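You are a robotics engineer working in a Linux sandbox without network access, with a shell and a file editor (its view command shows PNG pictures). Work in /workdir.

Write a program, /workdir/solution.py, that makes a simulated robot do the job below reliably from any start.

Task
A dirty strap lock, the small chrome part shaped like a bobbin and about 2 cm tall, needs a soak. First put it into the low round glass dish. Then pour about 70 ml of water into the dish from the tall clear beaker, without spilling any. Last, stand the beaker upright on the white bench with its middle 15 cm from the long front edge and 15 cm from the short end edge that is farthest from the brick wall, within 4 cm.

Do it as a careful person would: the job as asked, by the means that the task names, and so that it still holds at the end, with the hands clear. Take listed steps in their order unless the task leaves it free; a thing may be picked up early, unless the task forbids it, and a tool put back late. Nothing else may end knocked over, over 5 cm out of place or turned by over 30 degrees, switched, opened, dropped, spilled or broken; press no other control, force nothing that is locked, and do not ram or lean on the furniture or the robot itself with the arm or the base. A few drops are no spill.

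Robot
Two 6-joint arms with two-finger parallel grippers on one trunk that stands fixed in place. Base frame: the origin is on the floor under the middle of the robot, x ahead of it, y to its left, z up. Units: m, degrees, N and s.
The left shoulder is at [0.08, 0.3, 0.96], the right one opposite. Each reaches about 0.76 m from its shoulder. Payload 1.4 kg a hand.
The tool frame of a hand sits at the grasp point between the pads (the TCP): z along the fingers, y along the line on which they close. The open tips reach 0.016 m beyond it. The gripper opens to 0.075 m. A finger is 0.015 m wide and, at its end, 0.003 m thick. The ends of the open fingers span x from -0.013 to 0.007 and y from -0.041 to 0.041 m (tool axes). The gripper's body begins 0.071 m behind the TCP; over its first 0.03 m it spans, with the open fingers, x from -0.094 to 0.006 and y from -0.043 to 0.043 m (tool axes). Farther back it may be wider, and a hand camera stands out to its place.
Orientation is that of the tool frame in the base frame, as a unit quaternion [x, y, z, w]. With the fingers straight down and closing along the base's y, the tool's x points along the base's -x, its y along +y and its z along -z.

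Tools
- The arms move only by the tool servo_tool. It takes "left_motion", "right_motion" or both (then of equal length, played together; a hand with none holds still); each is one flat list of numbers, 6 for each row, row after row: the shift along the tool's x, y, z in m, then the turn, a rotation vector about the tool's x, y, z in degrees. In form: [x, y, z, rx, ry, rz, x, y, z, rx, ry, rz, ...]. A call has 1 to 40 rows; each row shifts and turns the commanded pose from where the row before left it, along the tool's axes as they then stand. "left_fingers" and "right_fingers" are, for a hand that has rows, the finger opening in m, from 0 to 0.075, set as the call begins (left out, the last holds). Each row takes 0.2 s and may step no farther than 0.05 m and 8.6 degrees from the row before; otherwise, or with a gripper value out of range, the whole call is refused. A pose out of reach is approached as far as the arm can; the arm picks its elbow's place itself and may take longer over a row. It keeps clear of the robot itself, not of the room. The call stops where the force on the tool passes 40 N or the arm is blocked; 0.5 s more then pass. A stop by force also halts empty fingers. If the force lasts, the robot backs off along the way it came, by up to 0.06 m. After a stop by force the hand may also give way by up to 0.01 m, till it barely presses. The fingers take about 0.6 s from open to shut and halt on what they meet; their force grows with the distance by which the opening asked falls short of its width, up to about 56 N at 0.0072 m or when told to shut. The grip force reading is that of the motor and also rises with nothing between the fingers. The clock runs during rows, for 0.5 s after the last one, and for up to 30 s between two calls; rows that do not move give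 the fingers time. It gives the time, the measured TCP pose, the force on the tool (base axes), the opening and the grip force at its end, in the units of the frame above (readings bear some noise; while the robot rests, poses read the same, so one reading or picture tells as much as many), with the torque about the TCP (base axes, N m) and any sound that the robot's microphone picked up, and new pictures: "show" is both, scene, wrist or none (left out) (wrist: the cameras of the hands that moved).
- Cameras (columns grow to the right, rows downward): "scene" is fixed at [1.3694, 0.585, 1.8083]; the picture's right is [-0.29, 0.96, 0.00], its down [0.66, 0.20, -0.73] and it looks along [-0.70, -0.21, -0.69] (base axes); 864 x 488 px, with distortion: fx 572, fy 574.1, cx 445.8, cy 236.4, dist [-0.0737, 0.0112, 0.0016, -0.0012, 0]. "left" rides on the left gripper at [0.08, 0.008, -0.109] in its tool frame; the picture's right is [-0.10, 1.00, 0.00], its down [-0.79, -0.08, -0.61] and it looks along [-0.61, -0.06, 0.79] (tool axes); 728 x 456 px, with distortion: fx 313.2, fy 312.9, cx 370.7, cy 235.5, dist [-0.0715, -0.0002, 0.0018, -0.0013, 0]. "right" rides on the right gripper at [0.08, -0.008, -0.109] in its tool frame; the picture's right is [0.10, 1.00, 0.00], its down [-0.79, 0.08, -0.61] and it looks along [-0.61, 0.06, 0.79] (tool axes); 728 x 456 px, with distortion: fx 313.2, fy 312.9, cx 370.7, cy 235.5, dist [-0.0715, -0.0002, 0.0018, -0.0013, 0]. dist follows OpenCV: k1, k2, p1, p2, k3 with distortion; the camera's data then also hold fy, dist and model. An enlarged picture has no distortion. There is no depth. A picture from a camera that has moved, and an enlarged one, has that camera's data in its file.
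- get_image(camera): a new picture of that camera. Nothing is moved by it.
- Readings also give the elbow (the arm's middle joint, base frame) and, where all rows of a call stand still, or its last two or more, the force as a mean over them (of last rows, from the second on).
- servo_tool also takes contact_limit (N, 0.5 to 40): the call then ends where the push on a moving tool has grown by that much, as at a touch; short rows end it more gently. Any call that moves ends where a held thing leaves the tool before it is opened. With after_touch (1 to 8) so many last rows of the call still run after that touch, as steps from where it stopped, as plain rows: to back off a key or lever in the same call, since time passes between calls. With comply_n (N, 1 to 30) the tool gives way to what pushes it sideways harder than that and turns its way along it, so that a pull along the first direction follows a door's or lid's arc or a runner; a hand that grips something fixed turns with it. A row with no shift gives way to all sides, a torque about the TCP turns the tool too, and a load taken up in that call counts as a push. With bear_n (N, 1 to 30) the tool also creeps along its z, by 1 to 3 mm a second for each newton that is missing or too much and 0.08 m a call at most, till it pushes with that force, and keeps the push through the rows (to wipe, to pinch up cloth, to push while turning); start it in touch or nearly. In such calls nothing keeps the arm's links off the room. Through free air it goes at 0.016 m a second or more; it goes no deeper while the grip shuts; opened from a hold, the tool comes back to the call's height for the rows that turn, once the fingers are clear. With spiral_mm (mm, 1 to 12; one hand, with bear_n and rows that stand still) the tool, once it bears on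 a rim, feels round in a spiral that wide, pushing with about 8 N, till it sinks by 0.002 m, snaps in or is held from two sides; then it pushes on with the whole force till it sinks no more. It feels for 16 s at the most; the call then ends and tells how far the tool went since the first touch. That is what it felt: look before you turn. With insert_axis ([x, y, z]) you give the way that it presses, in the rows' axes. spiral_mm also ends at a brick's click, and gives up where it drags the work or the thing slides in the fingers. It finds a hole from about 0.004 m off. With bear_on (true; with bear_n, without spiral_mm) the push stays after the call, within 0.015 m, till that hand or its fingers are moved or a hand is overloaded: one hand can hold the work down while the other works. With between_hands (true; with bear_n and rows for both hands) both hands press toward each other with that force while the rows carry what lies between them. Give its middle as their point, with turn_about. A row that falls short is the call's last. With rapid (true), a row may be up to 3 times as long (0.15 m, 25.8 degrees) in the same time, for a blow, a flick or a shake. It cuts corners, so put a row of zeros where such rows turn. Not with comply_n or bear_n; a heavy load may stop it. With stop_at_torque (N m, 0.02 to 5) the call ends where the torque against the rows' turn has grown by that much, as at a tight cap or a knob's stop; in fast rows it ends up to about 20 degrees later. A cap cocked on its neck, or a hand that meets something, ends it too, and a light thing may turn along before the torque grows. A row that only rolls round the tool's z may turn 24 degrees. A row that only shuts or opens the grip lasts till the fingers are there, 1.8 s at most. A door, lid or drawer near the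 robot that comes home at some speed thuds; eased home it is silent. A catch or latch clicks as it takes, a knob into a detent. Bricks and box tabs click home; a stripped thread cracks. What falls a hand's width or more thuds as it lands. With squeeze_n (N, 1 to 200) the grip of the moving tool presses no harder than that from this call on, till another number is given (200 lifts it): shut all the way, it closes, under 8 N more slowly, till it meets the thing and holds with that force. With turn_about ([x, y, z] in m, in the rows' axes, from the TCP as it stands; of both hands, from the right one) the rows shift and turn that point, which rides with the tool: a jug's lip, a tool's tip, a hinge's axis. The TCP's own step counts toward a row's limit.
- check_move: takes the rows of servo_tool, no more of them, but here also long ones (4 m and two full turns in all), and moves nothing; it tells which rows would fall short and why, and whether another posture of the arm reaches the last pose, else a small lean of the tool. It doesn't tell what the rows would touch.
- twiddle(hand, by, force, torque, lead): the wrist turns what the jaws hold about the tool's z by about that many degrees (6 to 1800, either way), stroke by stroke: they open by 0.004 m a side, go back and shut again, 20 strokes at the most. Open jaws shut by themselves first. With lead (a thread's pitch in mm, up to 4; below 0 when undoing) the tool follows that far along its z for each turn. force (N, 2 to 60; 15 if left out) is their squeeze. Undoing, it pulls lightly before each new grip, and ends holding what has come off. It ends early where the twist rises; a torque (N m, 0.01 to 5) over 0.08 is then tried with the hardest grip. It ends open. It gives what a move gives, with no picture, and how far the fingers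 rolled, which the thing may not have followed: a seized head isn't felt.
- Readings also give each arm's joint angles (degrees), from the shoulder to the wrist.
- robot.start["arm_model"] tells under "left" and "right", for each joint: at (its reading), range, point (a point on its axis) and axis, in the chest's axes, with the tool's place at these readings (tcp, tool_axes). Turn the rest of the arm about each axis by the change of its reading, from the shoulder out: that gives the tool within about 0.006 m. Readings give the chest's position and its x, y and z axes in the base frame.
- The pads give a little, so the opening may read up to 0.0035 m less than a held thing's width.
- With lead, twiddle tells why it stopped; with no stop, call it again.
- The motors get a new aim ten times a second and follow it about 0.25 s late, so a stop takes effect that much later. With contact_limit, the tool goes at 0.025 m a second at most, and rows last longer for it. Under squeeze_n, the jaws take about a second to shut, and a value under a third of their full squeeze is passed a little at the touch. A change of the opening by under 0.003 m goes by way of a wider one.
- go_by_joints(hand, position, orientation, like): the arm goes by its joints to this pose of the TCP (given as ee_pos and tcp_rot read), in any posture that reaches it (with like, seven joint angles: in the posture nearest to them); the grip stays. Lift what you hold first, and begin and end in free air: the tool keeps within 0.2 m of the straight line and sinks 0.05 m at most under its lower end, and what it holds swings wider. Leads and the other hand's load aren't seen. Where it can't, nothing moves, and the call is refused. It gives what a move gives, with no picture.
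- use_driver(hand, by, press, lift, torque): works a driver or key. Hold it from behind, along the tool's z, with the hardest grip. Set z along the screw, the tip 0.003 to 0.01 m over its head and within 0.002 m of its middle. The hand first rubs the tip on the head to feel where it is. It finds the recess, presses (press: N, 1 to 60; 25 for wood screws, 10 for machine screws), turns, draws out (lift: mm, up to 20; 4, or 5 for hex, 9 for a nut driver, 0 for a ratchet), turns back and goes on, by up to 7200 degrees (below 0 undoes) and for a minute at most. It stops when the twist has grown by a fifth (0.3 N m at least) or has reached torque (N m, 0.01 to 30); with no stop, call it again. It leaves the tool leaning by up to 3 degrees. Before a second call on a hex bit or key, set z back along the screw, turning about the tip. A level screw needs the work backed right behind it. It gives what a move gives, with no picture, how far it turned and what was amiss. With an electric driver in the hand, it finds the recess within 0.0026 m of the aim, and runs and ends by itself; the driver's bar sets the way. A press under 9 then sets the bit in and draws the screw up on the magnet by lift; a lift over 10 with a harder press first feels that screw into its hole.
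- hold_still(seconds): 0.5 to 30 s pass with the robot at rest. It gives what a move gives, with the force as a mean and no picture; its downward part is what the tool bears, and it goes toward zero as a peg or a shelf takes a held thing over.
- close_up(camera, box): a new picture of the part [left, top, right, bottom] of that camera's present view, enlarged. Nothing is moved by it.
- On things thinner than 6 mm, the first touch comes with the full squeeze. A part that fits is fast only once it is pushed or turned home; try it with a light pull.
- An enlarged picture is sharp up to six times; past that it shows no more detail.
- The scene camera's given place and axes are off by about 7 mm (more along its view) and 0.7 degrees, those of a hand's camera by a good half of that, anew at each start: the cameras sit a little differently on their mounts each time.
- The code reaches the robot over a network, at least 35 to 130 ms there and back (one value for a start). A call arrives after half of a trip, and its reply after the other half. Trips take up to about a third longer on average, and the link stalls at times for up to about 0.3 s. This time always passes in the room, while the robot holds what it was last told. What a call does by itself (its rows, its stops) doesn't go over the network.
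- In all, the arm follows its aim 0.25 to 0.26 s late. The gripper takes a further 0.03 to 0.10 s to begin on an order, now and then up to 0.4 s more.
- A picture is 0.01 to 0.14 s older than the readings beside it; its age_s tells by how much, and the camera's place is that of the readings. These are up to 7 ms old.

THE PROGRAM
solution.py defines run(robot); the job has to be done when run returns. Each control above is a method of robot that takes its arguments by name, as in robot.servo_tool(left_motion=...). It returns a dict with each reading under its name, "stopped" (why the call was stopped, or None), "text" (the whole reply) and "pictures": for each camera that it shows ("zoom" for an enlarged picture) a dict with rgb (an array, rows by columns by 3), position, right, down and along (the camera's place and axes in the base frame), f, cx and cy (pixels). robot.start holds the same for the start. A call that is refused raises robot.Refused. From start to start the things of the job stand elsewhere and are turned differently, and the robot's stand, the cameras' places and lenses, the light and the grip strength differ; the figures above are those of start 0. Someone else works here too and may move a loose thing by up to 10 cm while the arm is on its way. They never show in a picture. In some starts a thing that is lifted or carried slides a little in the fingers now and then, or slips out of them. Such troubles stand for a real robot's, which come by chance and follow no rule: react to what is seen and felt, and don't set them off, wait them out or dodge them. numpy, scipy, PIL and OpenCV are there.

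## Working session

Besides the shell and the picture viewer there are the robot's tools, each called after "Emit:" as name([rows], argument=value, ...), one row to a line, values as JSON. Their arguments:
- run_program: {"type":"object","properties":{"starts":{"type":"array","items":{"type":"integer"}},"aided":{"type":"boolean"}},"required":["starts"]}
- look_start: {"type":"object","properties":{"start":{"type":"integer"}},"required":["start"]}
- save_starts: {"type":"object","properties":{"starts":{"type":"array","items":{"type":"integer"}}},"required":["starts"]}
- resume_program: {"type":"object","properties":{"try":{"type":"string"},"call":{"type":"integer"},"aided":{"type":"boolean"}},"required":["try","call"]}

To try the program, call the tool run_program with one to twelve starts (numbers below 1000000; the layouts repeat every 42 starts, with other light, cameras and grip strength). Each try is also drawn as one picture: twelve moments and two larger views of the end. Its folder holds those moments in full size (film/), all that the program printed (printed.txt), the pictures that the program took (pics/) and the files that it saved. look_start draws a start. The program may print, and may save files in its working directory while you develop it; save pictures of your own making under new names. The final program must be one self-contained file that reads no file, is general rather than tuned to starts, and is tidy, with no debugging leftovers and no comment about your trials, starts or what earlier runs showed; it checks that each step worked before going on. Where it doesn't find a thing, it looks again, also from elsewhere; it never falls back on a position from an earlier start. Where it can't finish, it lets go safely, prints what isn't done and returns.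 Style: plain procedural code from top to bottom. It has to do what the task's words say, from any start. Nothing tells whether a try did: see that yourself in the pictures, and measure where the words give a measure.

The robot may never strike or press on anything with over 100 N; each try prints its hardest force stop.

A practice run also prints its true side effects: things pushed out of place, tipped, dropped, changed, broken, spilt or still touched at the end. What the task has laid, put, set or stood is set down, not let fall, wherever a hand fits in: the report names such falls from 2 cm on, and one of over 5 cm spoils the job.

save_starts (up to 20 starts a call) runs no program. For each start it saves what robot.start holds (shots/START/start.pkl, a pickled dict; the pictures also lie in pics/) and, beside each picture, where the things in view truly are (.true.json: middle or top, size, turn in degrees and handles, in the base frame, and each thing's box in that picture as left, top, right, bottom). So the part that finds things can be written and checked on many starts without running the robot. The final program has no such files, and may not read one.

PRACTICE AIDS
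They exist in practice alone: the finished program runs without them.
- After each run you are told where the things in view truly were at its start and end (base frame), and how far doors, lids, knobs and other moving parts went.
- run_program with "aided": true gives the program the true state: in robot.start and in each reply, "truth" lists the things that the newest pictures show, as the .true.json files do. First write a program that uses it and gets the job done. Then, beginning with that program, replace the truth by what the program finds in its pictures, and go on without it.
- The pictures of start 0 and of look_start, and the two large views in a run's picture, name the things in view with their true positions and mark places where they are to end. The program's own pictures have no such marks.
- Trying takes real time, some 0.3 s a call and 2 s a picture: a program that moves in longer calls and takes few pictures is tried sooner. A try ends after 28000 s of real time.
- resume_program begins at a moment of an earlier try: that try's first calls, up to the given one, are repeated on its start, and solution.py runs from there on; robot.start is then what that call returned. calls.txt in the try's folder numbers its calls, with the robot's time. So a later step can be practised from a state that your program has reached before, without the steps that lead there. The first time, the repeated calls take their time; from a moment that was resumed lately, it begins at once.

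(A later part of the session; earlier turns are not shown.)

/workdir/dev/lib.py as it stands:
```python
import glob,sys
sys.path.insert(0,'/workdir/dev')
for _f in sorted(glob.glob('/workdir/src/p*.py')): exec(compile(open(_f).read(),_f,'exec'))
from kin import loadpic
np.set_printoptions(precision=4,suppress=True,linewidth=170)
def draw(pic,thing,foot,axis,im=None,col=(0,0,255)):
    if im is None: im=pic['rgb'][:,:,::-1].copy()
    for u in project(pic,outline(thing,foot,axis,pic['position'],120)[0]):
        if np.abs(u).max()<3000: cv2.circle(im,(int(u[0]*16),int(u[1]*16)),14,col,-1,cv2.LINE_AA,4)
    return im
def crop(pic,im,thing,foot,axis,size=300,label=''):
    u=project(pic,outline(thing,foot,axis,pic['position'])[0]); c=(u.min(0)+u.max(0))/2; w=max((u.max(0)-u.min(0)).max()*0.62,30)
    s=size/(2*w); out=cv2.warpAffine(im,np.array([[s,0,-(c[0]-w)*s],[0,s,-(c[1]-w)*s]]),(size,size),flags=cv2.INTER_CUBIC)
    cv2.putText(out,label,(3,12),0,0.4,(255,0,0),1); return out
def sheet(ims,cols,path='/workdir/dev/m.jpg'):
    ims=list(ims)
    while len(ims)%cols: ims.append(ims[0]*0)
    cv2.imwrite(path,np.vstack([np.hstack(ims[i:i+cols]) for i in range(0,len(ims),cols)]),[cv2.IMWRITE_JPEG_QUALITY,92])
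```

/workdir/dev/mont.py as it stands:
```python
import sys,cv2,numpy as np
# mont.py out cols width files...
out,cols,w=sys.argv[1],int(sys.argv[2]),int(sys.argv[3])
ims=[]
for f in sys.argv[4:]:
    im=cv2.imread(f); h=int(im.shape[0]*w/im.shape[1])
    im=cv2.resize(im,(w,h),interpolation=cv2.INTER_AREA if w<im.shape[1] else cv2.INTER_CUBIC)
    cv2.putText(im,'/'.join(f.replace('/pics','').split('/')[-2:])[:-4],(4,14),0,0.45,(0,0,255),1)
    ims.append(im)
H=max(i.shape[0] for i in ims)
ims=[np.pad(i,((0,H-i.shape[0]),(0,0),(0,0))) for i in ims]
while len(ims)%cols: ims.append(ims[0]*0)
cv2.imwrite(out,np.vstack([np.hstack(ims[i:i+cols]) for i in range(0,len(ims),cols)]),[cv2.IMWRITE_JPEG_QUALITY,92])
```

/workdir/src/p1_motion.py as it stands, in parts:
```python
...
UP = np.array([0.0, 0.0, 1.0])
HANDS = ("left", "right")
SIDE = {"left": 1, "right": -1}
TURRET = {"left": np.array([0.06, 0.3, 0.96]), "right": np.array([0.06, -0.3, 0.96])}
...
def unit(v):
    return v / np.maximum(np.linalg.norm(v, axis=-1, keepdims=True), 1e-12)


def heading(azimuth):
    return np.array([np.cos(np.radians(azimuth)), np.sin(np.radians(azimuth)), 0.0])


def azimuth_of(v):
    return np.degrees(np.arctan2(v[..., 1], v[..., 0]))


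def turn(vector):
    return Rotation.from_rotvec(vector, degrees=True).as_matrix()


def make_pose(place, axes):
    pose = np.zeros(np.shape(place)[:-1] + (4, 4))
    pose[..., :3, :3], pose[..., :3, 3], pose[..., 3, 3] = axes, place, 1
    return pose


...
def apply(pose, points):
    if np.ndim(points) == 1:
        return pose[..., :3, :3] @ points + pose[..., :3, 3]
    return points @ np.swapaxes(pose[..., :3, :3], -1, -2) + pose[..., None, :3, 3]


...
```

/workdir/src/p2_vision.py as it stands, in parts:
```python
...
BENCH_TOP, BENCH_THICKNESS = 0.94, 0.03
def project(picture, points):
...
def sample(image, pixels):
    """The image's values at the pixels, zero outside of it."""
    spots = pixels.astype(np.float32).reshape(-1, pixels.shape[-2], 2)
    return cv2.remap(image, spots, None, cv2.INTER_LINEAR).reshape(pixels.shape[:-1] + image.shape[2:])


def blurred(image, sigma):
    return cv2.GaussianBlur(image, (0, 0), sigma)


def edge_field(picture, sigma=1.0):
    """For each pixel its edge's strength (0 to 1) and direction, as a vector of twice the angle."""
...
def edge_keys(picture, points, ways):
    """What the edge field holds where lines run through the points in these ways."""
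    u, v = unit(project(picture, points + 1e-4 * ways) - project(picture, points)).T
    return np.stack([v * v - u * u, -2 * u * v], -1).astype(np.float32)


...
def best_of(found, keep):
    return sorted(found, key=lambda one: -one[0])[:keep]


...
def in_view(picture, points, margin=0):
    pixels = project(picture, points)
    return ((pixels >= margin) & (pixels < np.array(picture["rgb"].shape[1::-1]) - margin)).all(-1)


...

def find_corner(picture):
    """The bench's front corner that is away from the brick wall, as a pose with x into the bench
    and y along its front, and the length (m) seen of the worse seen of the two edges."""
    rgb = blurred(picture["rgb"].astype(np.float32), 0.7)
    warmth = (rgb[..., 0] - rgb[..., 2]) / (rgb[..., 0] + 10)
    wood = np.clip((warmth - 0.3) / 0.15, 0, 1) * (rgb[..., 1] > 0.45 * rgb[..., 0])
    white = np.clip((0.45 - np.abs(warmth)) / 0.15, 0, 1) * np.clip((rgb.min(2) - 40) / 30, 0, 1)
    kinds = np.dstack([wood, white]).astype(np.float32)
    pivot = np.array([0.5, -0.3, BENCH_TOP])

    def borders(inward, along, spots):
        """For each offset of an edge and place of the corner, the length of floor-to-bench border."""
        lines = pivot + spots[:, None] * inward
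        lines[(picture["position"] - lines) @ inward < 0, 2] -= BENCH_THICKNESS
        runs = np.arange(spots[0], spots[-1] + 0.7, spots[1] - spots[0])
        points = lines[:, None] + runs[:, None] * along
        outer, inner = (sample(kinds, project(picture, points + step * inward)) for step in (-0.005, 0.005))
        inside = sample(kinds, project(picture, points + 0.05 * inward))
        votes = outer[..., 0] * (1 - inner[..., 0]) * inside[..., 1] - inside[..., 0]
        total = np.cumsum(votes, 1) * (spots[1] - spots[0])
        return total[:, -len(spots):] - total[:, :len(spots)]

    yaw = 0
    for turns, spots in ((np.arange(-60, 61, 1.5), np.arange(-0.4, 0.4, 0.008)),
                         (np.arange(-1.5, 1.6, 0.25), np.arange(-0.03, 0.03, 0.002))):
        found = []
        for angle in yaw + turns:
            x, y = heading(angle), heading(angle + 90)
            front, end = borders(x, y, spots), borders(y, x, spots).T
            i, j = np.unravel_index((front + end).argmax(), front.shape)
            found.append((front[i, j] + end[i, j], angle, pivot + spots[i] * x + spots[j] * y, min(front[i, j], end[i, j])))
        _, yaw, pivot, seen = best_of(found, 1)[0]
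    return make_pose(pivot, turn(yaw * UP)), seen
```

```bash
cd /workdir; cat > dev/lay.py <<'E'
from lib import *
import json,pickle
def layout(s):
    d=pickle.load(open(f'/workdir/shots/{s}/start.pkl','rb'))
    T={t['name'][:3]:t for t in json.load(open(f'/workdir/shots/{s}/pics/000_scene.true.json'))['things']}
    b=T.get('ben',{'top':{12:[.565,.38,.94],3:[.515,.28,.94]}.get(s%42,[0,0,0]),'yaw':0}); C=np.array(b['top'])+turn(UP*b['yaw'])@[-0.135,-0.6,0]; C[2]=0.94
    f=lambda k: np.r_[T[k]['centre'][:2],0.94]
    return d,make_pose(C,turn(UP*b['yaw'])),f('bea'),f('gla'),f('chr'),T
if __name__=='__main__':
  for s in range(42):
    d,C,B,D,L,T=layout(s); G=apply(C,np.array([.15,.15,0]))
    r=lambda p:'%.2f/%.2f'%tuple(np.linalg.norm((p-TURRET[h])[:2]) for h in HANDS)
    print(s,'C',C[:2,3].round(2),'B',B[:2].round(2),r(B),'D',D[:2].round(2),r(D),'L',L[:2].round(2),r(L),'G',r(G),'BD %.2f BL %.2f DL %.2f'%(np.linalg.norm(B-D),np.linalg.norm(B-L),np.linalg.norm(D-L)),np.round(d['left_ee_pos'],2)[[0,2]],T['chr'].get('tilt'))
E
python dev/lay.py
```

```text
0 C [ 0.53 -0.27] B [0.64 0.27] 0.58/0.81 D [0.62 0.03] 0.63/0.65 L [0.67 0.16] 0.63/0.77 G 0.75/0.65 BD 0.24 BL 0.12 DL 0.14 [0.4  0.89] 0
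1 C [ 0.48 -0.42] B [0.61 0.08] 0.60/0.67 D [ 0.53 -0.07] 0.60/0.53 L [0.52 0.08] 0.51/0.60 G 0.81/0.57 BD 0.17 BL 0.09 DL 0.15 [0.3  0.89] 0
2 C [ 0.48 -0.42] B [0.59 0.2 ] 0.54/0.73 D [0.69 0.03] 0.69/0.71 L [ 0.56 -0.03] 0.59/0.56 G 0.81/0.57 BD 0.20 BL 0.23 DL 0.15 [0.31 0.88] 0
3 C [ 0.38 -0.32] B [0.6  0.22] 0.55/0.75 D [ 0.5  -0.04] 0.56/0.51 L [0.44 0.14] 0.42/0.58 G 0.66/0.49 BD 0.28 BL 0.18 DL 0.19 [0.24 1.03] 0
4 C [ 0.38 -0.27] B [0.49 0.36] 0.44/0.79 D [0.44 0.12] 0.42/0.57 L [0.59 0.23] 0.54/0.75 G 0.63/0.50 BD 0.25 BL 0.17 DL 0.19 [0.24 1.03] 0
5 C [ 0.38 -0.42] B [0.55 0.22] 0.49/0.71 D [ 0.49 -0.08] 0.57/0.48 L [0.44 0.13] 0.42/0.58 G 0.74/0.47 BD 0.30 BL 0.13 DL 0.22 [0.31 1.03] 0
6 C [ 0.43 -0.27] B [0.5  0.26] 0.45/0.71 D [ 0.57 -0.02] 0.60/0.59 L [0.62 0.22] 0.56/0.76 G 0.67/0.55 BD 0.28 BL 0.12 DL 0.24 [0.31 0.88] 0
7 C [ 0.43 -0.32] B [0.52 0.17] 0.48/0.66 D [0.6  0.03] 0.60/0.63 L [0.66 0.13] 0.62/0.73 G 0.70/0.54 BD 0.16 BL 0.14 DL 0.11 [0.31 0.89] 0
8 C [ 0.48 -0.42] B [0.68 0.24] 0.62/0.82 D [ 0.7  -0.05] 0.72/0.69 L [0.61 0.12] 0.58/0.70 G 0.81/0.57 BD 0.29 BL 0.14 DL 0.19 [0.31 0.88] 0
9 C [ 0.48 -0.52] B [0.66 0.01] 0.67/0.68 D [ 0.62 -0.11] 0.70/0.59 L [0.53 0.02] 0.55/0.56 G 0.88/0.57 BD 0.12 BL 0.13 DL 0.16 [0.31 0.88] 0
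10 C [ 0.43 -0.37] B [0.62 0.24] 0.57/0.78 D [0.56 0.01] 0.58/0.59 L [0.54 0.2 ] 0.49/0.69 G 0.74/0.53 BD 0.23 BL 0.09 DL 0.19 [0.31 0.88] 0
11 C [ 0.43 -0.47] B [0.6 0.2] 0.55/0.73 D [ 0.55 -0.09] 0.63/0.54 L [0.52 0.05] 0.53/0.58 G 0.81/0.52 BD 0.29 BL 0.17 DL 0.14 [0.31 0.89] 0
12 C [ 0.43 -0.22] B [0.56 0.39] 0.51/0.85 D [0.61 0.03] 0.61/0.64 L [0.51 0.17] 0.47/0.65 G 0.64/0.57 BD 0.36 BL 0.23 DL 0.16 [0.31 0.88] 0
13 C [ 0.43 -0.37] B [0.58 0.16] 0.54/0.69 D [ 0.55 -0.02] 0.59/0.56 L [0.49 0.06] 0.49/0.56 G 0.74/0.53 BD 0.18 BL 0.13 DL 0.11 [0.31 0.89] 0
14 C [ 0.43 -0.37] B [0.63 0.3 ] 0.57/0.82 D [ 0.6  -0.11] 0.68/0.57 L [ 0.52 -0.02] 0.55/0.54 G 0.74/0.53 BD 0.41 BL 0.33 DL 0.12 [0.31 0.88] 0
15 C [ 0.48 -0.22] B [0.6  0.34] 0.54/0.84 D [0.55 0.08] 0.54/0.62 L [0.67 0.3 ] 0.61/0.86 G 0.68/0.61 BD 0.26 BL 0.08 DL 0.25 [0.31 0.88] 0
16 C [ 0.43 -0.27] B [0.62 0.34] 0.56/0.85 D [0.58 0.02] 0.59/0.61 L [0.55 0.12] 0.53/0.64 G 0.67/0.55 BD 0.32 BL 0.23 DL 0.10 [0.3  0.88] 0
17 C [ 0.48 -0.22] B [0.6  0.27] 0.54/0.79 D [0.67 0.14] 0.63/0.75 L [0.52 0.22] 0.47/0.69 G 0.68/0.61 BD 0.15 BL 0.10 DL 0.17 [0.31 0.89] 0
18 C [ 0.43 -0.47] B [0.64 0.19] 0.59/0.75 D [ 0.62 -0.14] 0.71/0.58 L [ 0.47 -0.01] 0.51/0.50 G 0.81/0.52 BD 0.32 BL 0.26 DL 0.20 [0.31 0.89] 0
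19 C [ 0.48 -0.27] B [0.6  0.35] 0.54/0.84 D [0.66 0.21] 0.60/0.78 L [0.61 0.11] 0.59/0.69 G 0.71/0.60 BD 0.15 BL 0.24 DL 0.11 [0.31 0.88] 0
20 C [ 0.25 -0.21] B [0.77 0.13] 0.73/0.83 D [ 0.58 -0.17] 0.70/0.54 L [0.55 0.  ] 0.57/0.57 G 0.65/0.42 BD 0.35 BL 0.26 DL 0.17 [0.31 1.03] 0
21 C [ 0.43 -0.27] B [0.59 0.29] 0.53/0.80 D [0.58 0.14] 0.54/0.68 L [0.47 0.13] 0.44/0.59 G 0.67/0.55 BD 0.15 BL 0.20 DL 0.11 [0.3  0.88] 0
22 C [ 0.58 -0.42] B [0.8  0.17] 0.75/0.88 D [ 0.66 -0.1 ] 0.72/0.64 L [0.67 0.1 ] 0.65/0.73 G 0.88/0.67 BD 0.30 BL 0.15 DL 0.19 [0.4  0.89] 0
23 C [ 0.48 -0.42] B [0.63 0.1 ] 0.61/0.70 D [ 0.66 -0.04] 0.69/0.65 L [0.55 0.16] 0.51/0.67 G 0.81/0.57 BD 0.14 BL 0.10 DL 0.22 [0.31 0.89] 0
24 C [ 0.38 -0.22] B [0.48 0.24] 0.42/0.68 D [0.5  0.08] 0.50/0.59 L [0.62 0.25] 0.57/0.79 G 0.60/0.52 BD 0.16 BL 0.15 DL 0.20 [0.24 1.03] 0
25 C [ 0.43 -0.27] B [0.62 0.23] 0.56/0.77 D [0.56 0.02] 0.57/0.60 L [0.47 0.14] 0.44/0.60 G 0.67/0.55 BD 0.22 BL 0.17 DL 0.15 [0.31 0.88] 0
26 C [ 0.48 -0.42] B [0.62 0.14] 0.58/0.71 D [0.71 0.02] 0.71/0.73 L [ 0.58 -0.07] 0.64/0.57 G 0.81/0.57 BD 0.15 BL 0.21 DL 0.16 [0.31 0.89] 0
27 C [ 0.38 -0.42] B [0.51 0.14] 0.48/0.63 D [ 0.49 -0.03] 0.55/0.51 L [0.43 0.05] 0.44/0.51 G 0.74/0.47 BD 0.17 BL 0.12 DL 0.11 [0.31 1.03] 0
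28 C [ 0.48 -0.42] B [0.68 0.17] 0.63/0.77 D [ 0.55 -0.08] 0.62/0.54 L [ 0.51 -0.  ] 0.54/0.54 G 0.81/0.57 BD 0.28 BL 0.24 DL 0.08 [0.31 0.88] 0
29 C [ 0.43 -0.32] B [0.65 0.33] 0.59/0.86 D [ 0.58 -0.05] 0.63/0.57 L [0.53 0.13] 0.50/0.64 G 0.70/0.54 BD 0.39 BL 0.23 DL 0.19 [0.3  0.89] 0
30 C [ 0.38 -0.32] B [0.43 0.21] 0.38/0.63 D [0.48 0.03] 0.50/0.53 L [0.61 0.15] 0.57/0.71 G 0.66/0.49 BD 0.19 BL 0.19 DL 0.17 [0.24 1.03] 0
31 C [ 0.43 -0.37] B [0.54 0.27] 0.48/0.75 D [ 0.51 -0.02] 0.55/0.53 L [0.49 0.2 ] 0.44/0.66 G 0.74/0.53 BD 0.29 BL 0.09 DL 0.23 [0.31 0.88] 0
32 C [ 0.43 -0.27] B [0.6 0.3] 0.54/0.80 D [0.62 0.02] 0.62/0.64 L [0.5  0.18] 0.46/0.65 G 0.67/0.55 BD 0.28 BL 0.15 DL 0.20 [0.31 0.89] 0
33 C [ 0.48 -0.52] B [0.7  0.07] 0.68/0.74 D [ 0.69 -0.05] 0.72/0.67 L [ 0.6  -0.16] 0.71/0.56 G 0.88/0.57 BD 0.12 BL 0.25 DL 0.14 [0.31 0.89] 0
34 C [ 0.48 -0.42] B [0.7  0.03] 0.70/0.72 D [ 0.56 -0.05] 0.61/0.56 L [0.56 0.11] 0.54/0.65 G 0.81/0.57 BD 0.16 BL 0.16 DL 0.16 [0.31 0.89] 0
35 C [ 0.4  -0.14] B [0.82 0.2 ] 0.77/0.91 D [ 0.75 -0.01] 0.76/0.75 L [0.8  0.09] 0.77/0.84 G 0.70/0.57 BD 0.21 BL 0.11 DL 0.11 [0.4  0.89] 0
36 C [ 0.48 -0.42] B [0.71 0.16] 0.67/0.80 D [ 0.62 -0.13] 0.71/0.59 L [0.59 0.08] 0.57/0.65 G 0.81/0.57 BD 0.30 BL 0.15 DL 0.21 [0.31 0.88] 0
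37 C [ 0.43 -0.27] B [0.5  0.25] 0.44/0.70 D [0.49 0.07] 0.48/0.57 L [0.66 0.24] 0.60/0.81 G 0.67/0.55 BD 0.17 BL 0.16 DL 0.24 [0.31 0.89] 0
38 C [ 0.33 -0.37] B [0.56 0.25] 0.50/0.74 D [ 0.45 -0.08] 0.55/0.45 L [ 0.53 -0.01] 0.56/0.55 G 0.67/0.43 BD 0.35 BL 0.26 DL 0.11 [0.31 1.03] 0
39 C [ 0.43 -0.27] B [0.57 0.35] 0.51/0.83 D [0.59 0.12] 0.56/0.67 L [0.51 0.13] 0.48/0.63 G 0.67/0.55 BD 0.23 BL 0.23 DL 0.07 [0.31 0.89] 0
40 C [ 0.43 -0.27] B [0.59 0.32] 0.53/0.81 D [0.59 0.19] 0.54/0.72 L [0.5  0.21] 0.45/0.67 G 0.67/0.55 BD 0.13 BL 0.14 DL 0.09 [0.31 0.89] 0
41 C [ 0.48 -0.22] B [0.64 0.36] 0.58/0.88 D [0.68 0.22] 0.62/0.81 L [0.58 0.21] 0.53/0.73 G 0.68/0.61 BD 0.15 BL 0.17 DL 0.10 [0.31 0.88] 0
```

View /workdir/dev/sheet0.jpg

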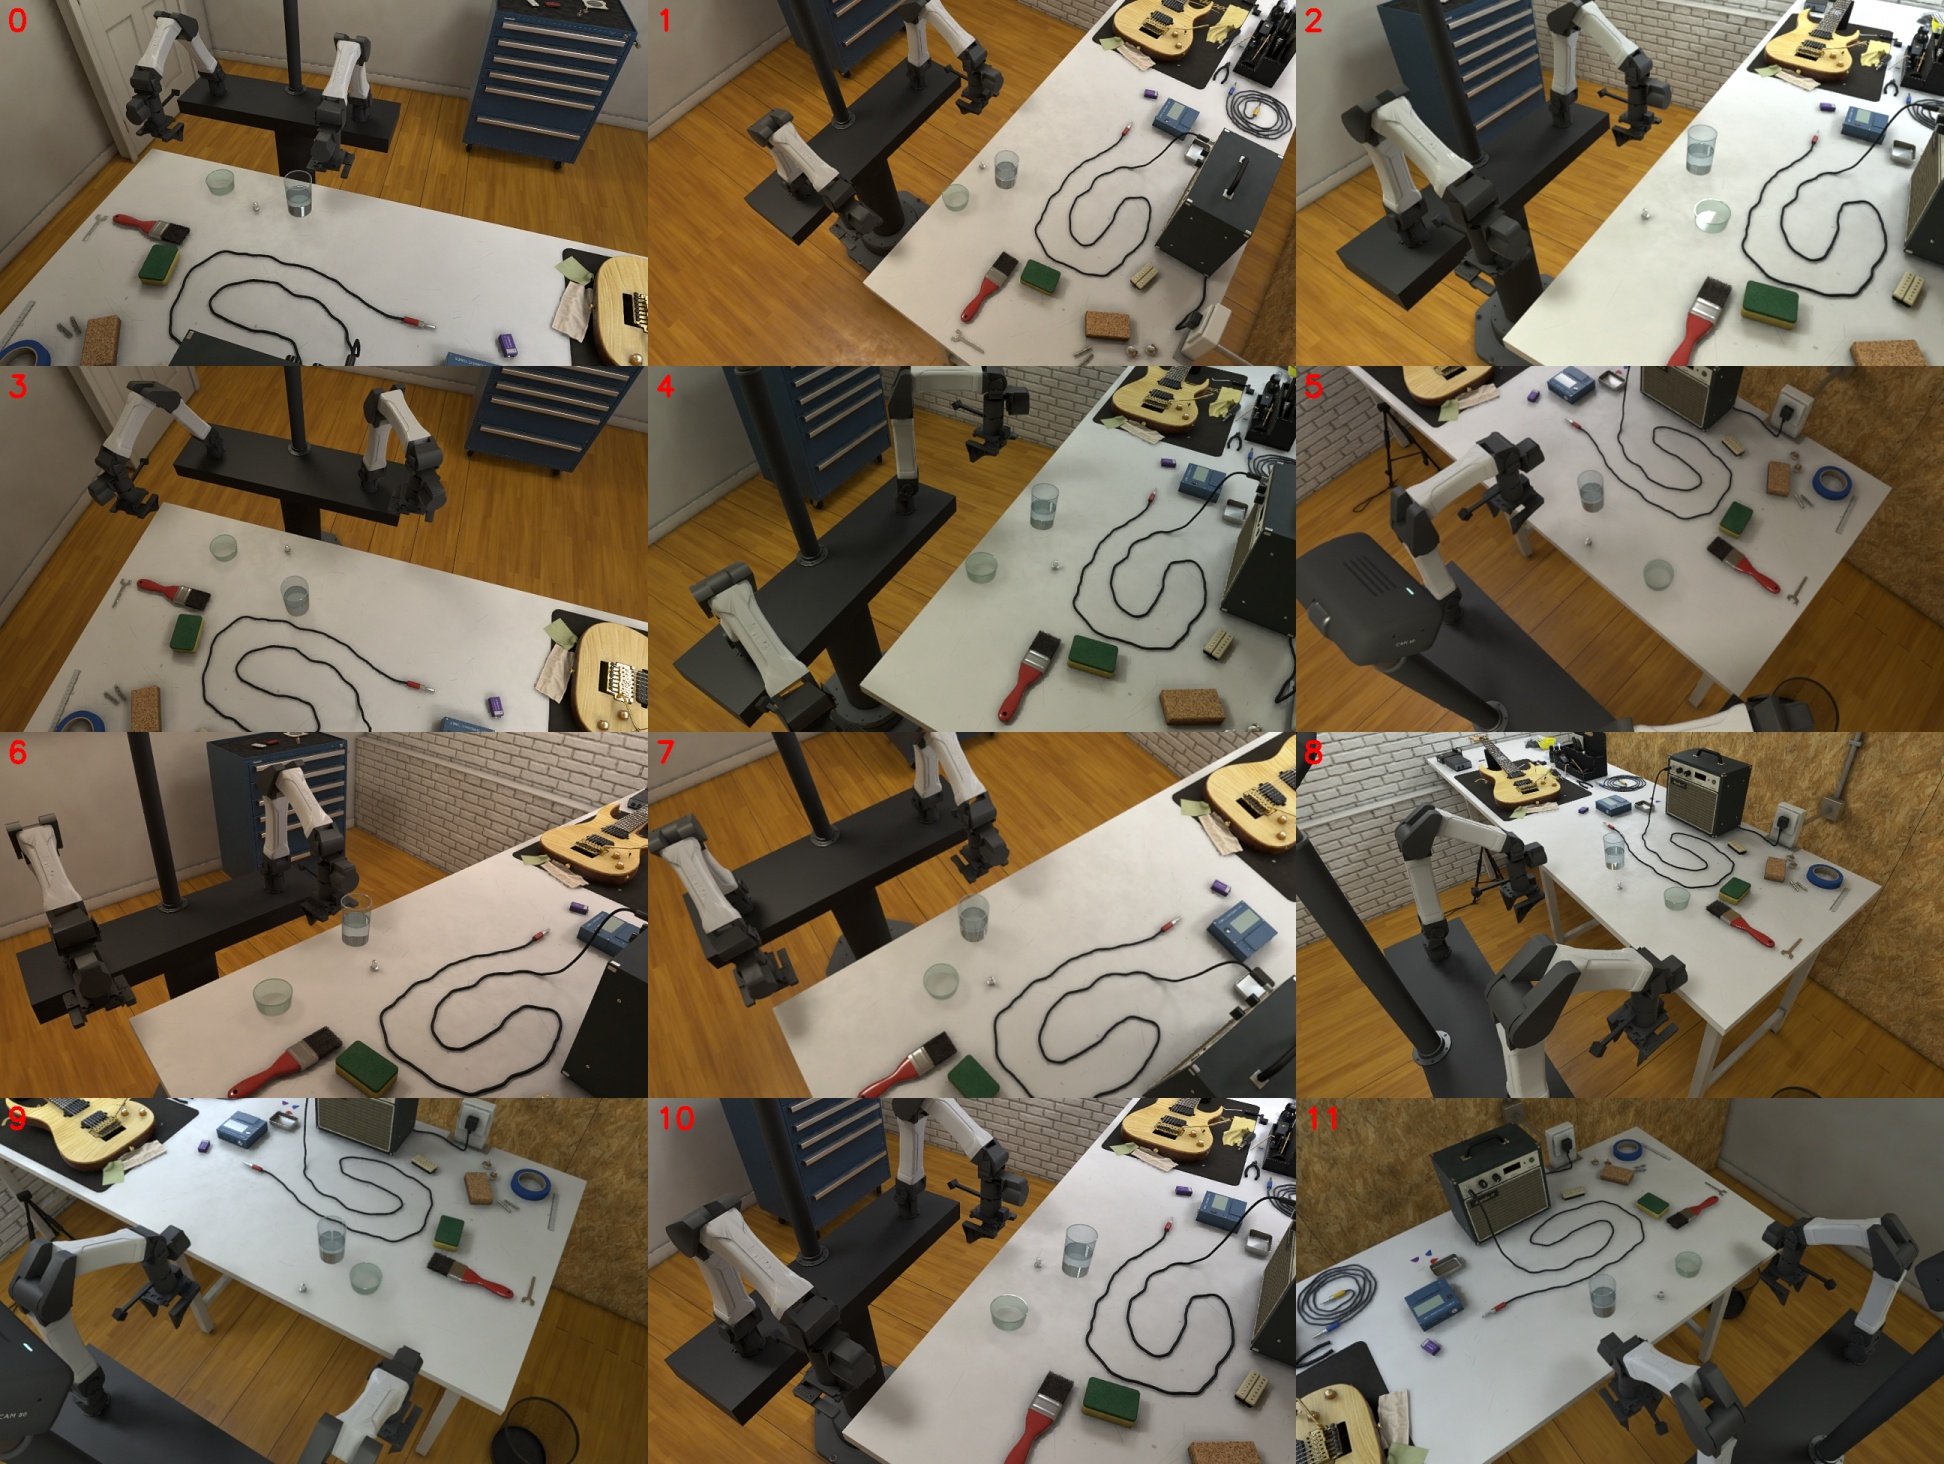

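```bash
cd /workdir; ls runs/011_start16/pics runs/008_start1/pics runs/006_start1/pics runs/010_start1/pics | grep -v json | tr '\n' ' '; cat dev/exp_data.py; python dev/mont.py dev/m.jpg 3 640 $(ls runs/011_start16/pics/*left.png | head -9); cat runs/011_start16/pics/004_left.json 2>/dev/null
```

```text
runs/006_start1/pics: 000_left.png 000_right.png 000_scene.png 002_left.png 003_left.png 006_zoom.png 009_zoom.png 011_left.png 011_scene.png 012_left.png 013_left.png 014_zoom.png 016_left.png 018_left.png 029_zoom.png  runs/008_start1/pics: 000_left.png 000_right.png 000_scene.png 002_left.png 004_zoom.png 005_left.png 006_zoom.png 007_left.png 010_left.png 012_left.png 013_zoom.png 014_zoom.png 017_left.png 019_left.png 020_zoom.png 023_zoom.png 024_left.png 028_zoom.png 029_left.png 033_zoom.png 034_left.png 038_zoom.png 039_left.png 043_zoom.png 044_left.png 048_zoom.png 049_left.png 052_zoom.png 055_left.png 056_zoom.png 057_zoom.png 061_left.png 063_left.png 065_left.png 066_zoom.png  runs/010_start1/pics: 000_left.png 000_right.png 000_scene.png 008_left.png 010_left.png 012_left.png 019_left.png 023_left.png 025_left.png 030_zoom.png 031_left.png 035_zoom.png 036_left.png 039_zoom.png 040_left.png 044_zoom.png 045_left.png 049_zoom.png 050_left.png 053_zoom.png 054_left.png 057_zoom.png 060_left.png 061_zoom.png 069_left.png 070_zoom.png  runs/011_start16/pics: 000_left.png 000_right.png 000_scene.png 004_left.png 005_zoom.png 009_left.png 010_zoom.png 011_zoom.png import sys,pickle; sys.path.insert(0,'/workdir/dev')
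from kin import zoom,project
def run(robot):
    s=robot.start; c=s['pictures']['scene']
    T={t['name'].split()[0]:np.array(t.get('centre',t.get('top'))) for t in s['truth']}
    h='left'; arm=new_arm(robot,h)
    follow(arm,straight([arm['aim'],shifted(arm['aim'],UP*(1.02-arm['aim'][2,3])),make_pose([0.38,0.3,1.1],tool_axes(0,45))],0.03,6))
    L=T['chrome']; az=azimuth_of(L-TURRET[h]); R=tool_axes(az,45)
    for back,up in ((0.05,0.06),(0.03,0.015)):
        follow(arm,straight([arm['aim'],make_pose(L-back*heading(az)+up*UP,R)],0.02,5)); settle(arm)
        p=robot.get_image(camera=h)['pictures'][h]
        zoom(robot,p,L,80,h)
    zoom(robot,p,T['glass'],140,h)
{"position": [0.3815, 0.1869, 1.0332], "right": [0.4135, 0.9081, 0.0654], "down": [0.0896, -0.1121, 0.9896], "along": [0.9061, -0.4034, -0.1277], "f": 313.2, "cx": 370.7, "cy": 235.5, "fy": 312.9, "dist": [-0.0715, -0.0002, 0.0018, -0.0013, 0], "model": "radial", "age_s": 0.104}
```

View /workdir/dev/m.jpg

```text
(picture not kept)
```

```bash
cd /workdir; cat > dev/t5.py <<'E'
from lay import *
from multiprocessing import Pool
import time
def one(s):
    d,C,B,D,L,T=layout(s); p=d['pictures']['scene']
    t=time.time(); P,seen=find_corner(p); t=time.time()-t
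    r=np.arange(0,.7,.005)[:,None]
    ve=in_view(p,apply(C,r*[1,0,0])).sum()*.005
    im=p['rgb'][:,:,::-1].copy()
    for u in project(p,np.vstack([apply(P,r[::4]*[1,0,0]),apply(P,r[::4]*[0,1,0])])): cv2.circle(im,(int(u[0]),int(u[1])),2,(0,0,255),-1)
    cv2.putText(im,f'{s} {seen:.2f}',(10,40),0,1.3,(0,0,255),3)
    e=(P[:3,3]-C[:3,3])[:2]*1000
    return s,seen,ve,e,azimuth_of(P[:3,0])-azimuth_of(C[:3,0]),cv2.resize(im,(540,305),interpolation=cv2.INTER_AREA),t
cv2.setNumThreads(1)
with Pool(2) as pool: R=pool.map(one,eval(sys.argv[1]))
bad=[r for r in R if r[1]<0.1 or np.abs(r[3]).max()>45 or abs(r[4])>2]
for r in bad: print(r[0],'seen %.2f inview %.2f'%r[1:3],r[3].round(),round(r[4],1))
print(len(R),len(bad),R[0][6])
sheet([r[5] for r in bad[:12]],3)
E
python dev/t5.py "range(60)"
```

```text
2 seen -0.00 inview 0.14 [ 25. 160.] -0.8
4 seen 0.01 inview 0.19 [-10. 198.] 0.0
10 seen 0.00 inview 0.12 [ -2. 182.] 0.0
17 seen 0.08 inview 0.70 [-19. 341.] -1.0
20 seen 0.01 inview 0.32 [234. 229.] -1.2
24 seen 0.50 inview 0.65 [48.  2.] 1.2
27 seen 0.01 inview 0.24 [  4. 188.] 0.0
32 seen 0.00 inview 0.21 [ 10. 386.] 0.5
37 seen 0.01 inview 0.20 [ -6. 188.] -0.2
38 seen 0.00 inview 0.25 [  6. 340.] 0.5
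47 seen 0.00 inview 0.17 [ -2. 284.] -0.5
49 seen 0.02 inview 0.15 [  0. 328.] 0.0
53 seen 0.01 inview 0.15 [-14. 478.] 0.2
60 13 0.5348522663116455
```

View /workdir/dev/m.jpg

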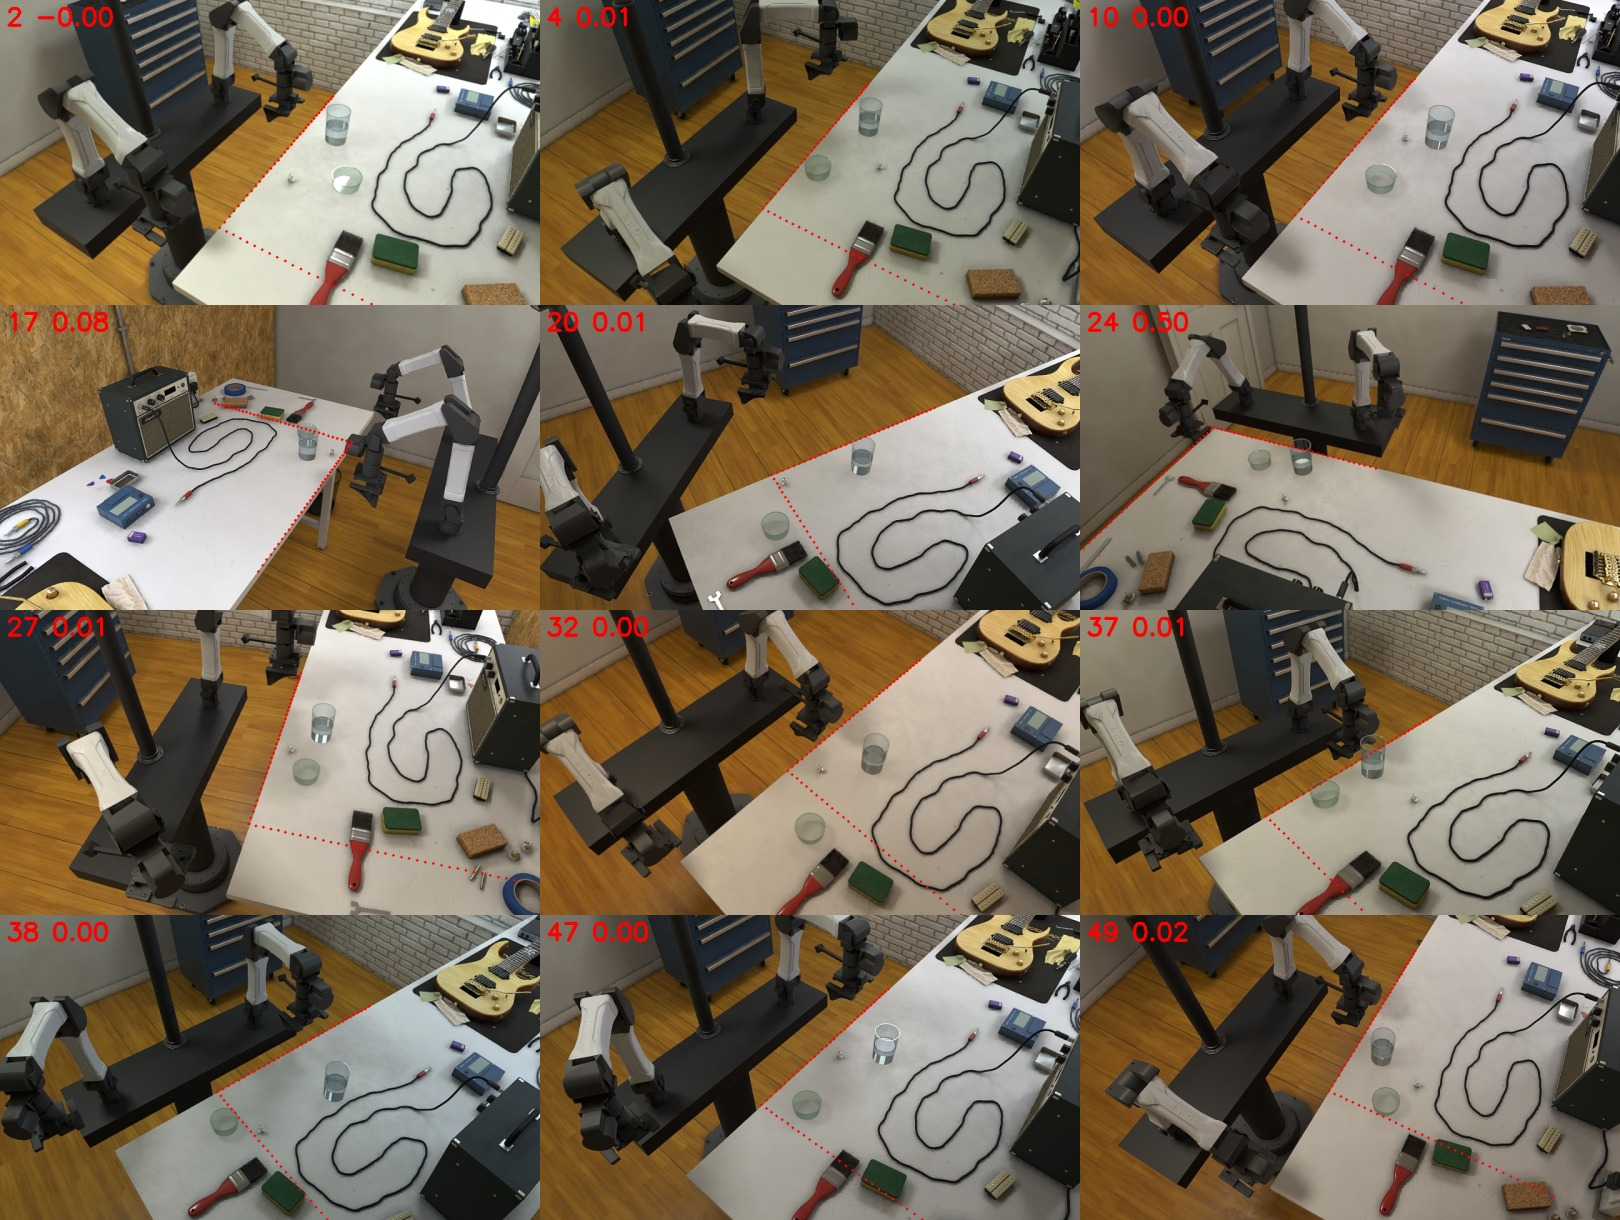

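```bash
cd /workdir; python - <<'E'
s=open('src/p2_vision.py').read()
i=s.index('def find_corner')
s=s[:i]+'''def find_corner(picture):
    """The bench's front corner that is away from the brick wall, as a pose with x into the bench
    and y along its front, and about the length (m) seen of the worse seen of the two edges."""
    rgb = blurred(picture["rgb"].astype(np.float32), 0.7)
    warmth = (rgb[..., 0] - rgb[..., 2]) / (rgb[..., 0] + 10)
    wood = np.clip((warmth - 0.3) / 0.15, 0, 1) * (rgb[..., 1] > 0.45 * rgb[..., 0])
    white = np.clip((0.45 - np.abs(warmth)) / 0.15, 0, 1) * np.clip((rgb.min(2) - 50) / 30, 0, 1)
    pivot = np.array([0.5, -0.3, BENCH_TOP])

    def borders(field, inward, along, spots):
        """For each offset of an edge and place of the corner, the length of bench border from there on."""
        lines = pivot + spots[:, None] * inward
        lines[(picture["position"] - lines) @ inward < 0, 2] -= BENCH_THICKNESS
        points = lines[:, None] + np.arange(spots[0], 0.65, spots[1] - spots[0])[:, None] * along
        outer, on, inner, inside = (project(picture, points + step * inward) for step in (-0.005, 0, 0.005, 0.04))
        line = (sample(field, on) * edge_keys(picture, points, along)).sum(-1)
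        floor = sample(wood, outer) * (1 - sample(wood, inner))
        votes = (0.6 * floor + line) * sample(white, inside) - sample(wood, inside) - 0.15 * in_view(picture, points)
        return np.cumsum(votes[:, ::-1], 1)[:, ::-1][:, :len(spots)] * (spots[1] - spots[0])

    yaw = 0
    for sigma, turns, spots in ((2.0, np.arange(-60, 61, 1.0), np.arange(-0.4, 0.4, 0.008)),
                                (1.0, np.arange(-1.5, 1.6, 0.25), np.arange(-0.03, 0.03, 0.002))):
        field, found = edge_field(picture, sigma), []
        for angle in yaw + turns:
            x, y = heading(angle), heading(angle + 90)
            front, end = borders(field, x, y, spots), borders(field, y, x, spots).T
            i, j = np.unravel_index((front + end).argmax(), front.shape)
            found.append((front[i, j] + end[i, j], angle, pivot + spots[i] * x + spots[j] * y, min(front[i, j], end[i, j])))
        _, yaw, pivot, seen = best_of(found, 1)[0]
    return make_pose(pivot, turn(yaw * UP)), seen
'''
s=s.replace('''    u, v = unit(project(picture, points + 1e-4 * ways) - project(picture, points)).T
''','''    u, v = np.moveaxis(unit(project(picture, points + 1e-4 * ways) - project(picture, points)), -1, 0)
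''')
open('src/p2_vision.py','w').write(s)
E
sed -i 's/^sheet/if bad: sheet/' dev/t5.py; python dev/t5.py "range(60)"
```

```text
2 seen 0.06 inview 0.14 [22.  4.] -0.8
10 seen 0.07 inview 0.12 [0. 2.] 0.0
24 seen 0.78 inview 0.65 [49.  3.] 1.2
60 3 1.2248921394348145
```

```bash
cd /workdir; cat > dev/t6.py <<'E'
from lay import *
rows=[];acc={h:[] for h in HANDS}
for s in range(60):
    d=layout(s)[0]
    for h in HANDS:
        p=d['pictures'][h]; T=make_pose(d[h+'_ee_pos'],Rotation.from_quat(d[h+'_tcp_rot']).as_matrix()); Ti=np.linalg.inv(T)
        rows.append(np.r_[apply(Ti,np.array(p['position']))*[1,SIDE[h],1],Ti[:3,:3]@p['along']*[1,SIDE[h],1],p['f'],p['cx'],p['cy'],p['rgb'].shape[:2],d[h+'_finger_gap']])
        # warp to an ideal pinhole
        u,v=np.meshgrid(np.arange(1400),np.arange(700)); ray=np.array(p['along'])+((u-700)/800)[...,None]*p['right']+((v-150)/800)[...,None]*p['down']
        acc[h].append(sample(p['rgb'],project(p,p['position']+ray)))
rows=np.array(rows); print(rows.min(0),rows.max(0),sep='\n')
cv2.imwrite('dev/m.jpg',np.vstack([np.median(acc['left'],0),acc['left'][3]])[:,:,::-1]**0.7*5)
E
python dev/t6.py
```

```text
[  0.0783   0.0066  -0.1096  -0.6108  -0.0629   0.7897 313.2    370.7    235.5    456.     728.       0.0746]
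[  0.0814   0.009   -0.1081  -0.6064  -0.0568   0.7927 313.2    370.7    235.5    456.     728.       0.0754][ WARN:0@9.863] global loadsave.cpp:1063 imwrite_ Unsupported depth image for selected encoder is fallbacked to CV_8U.
```

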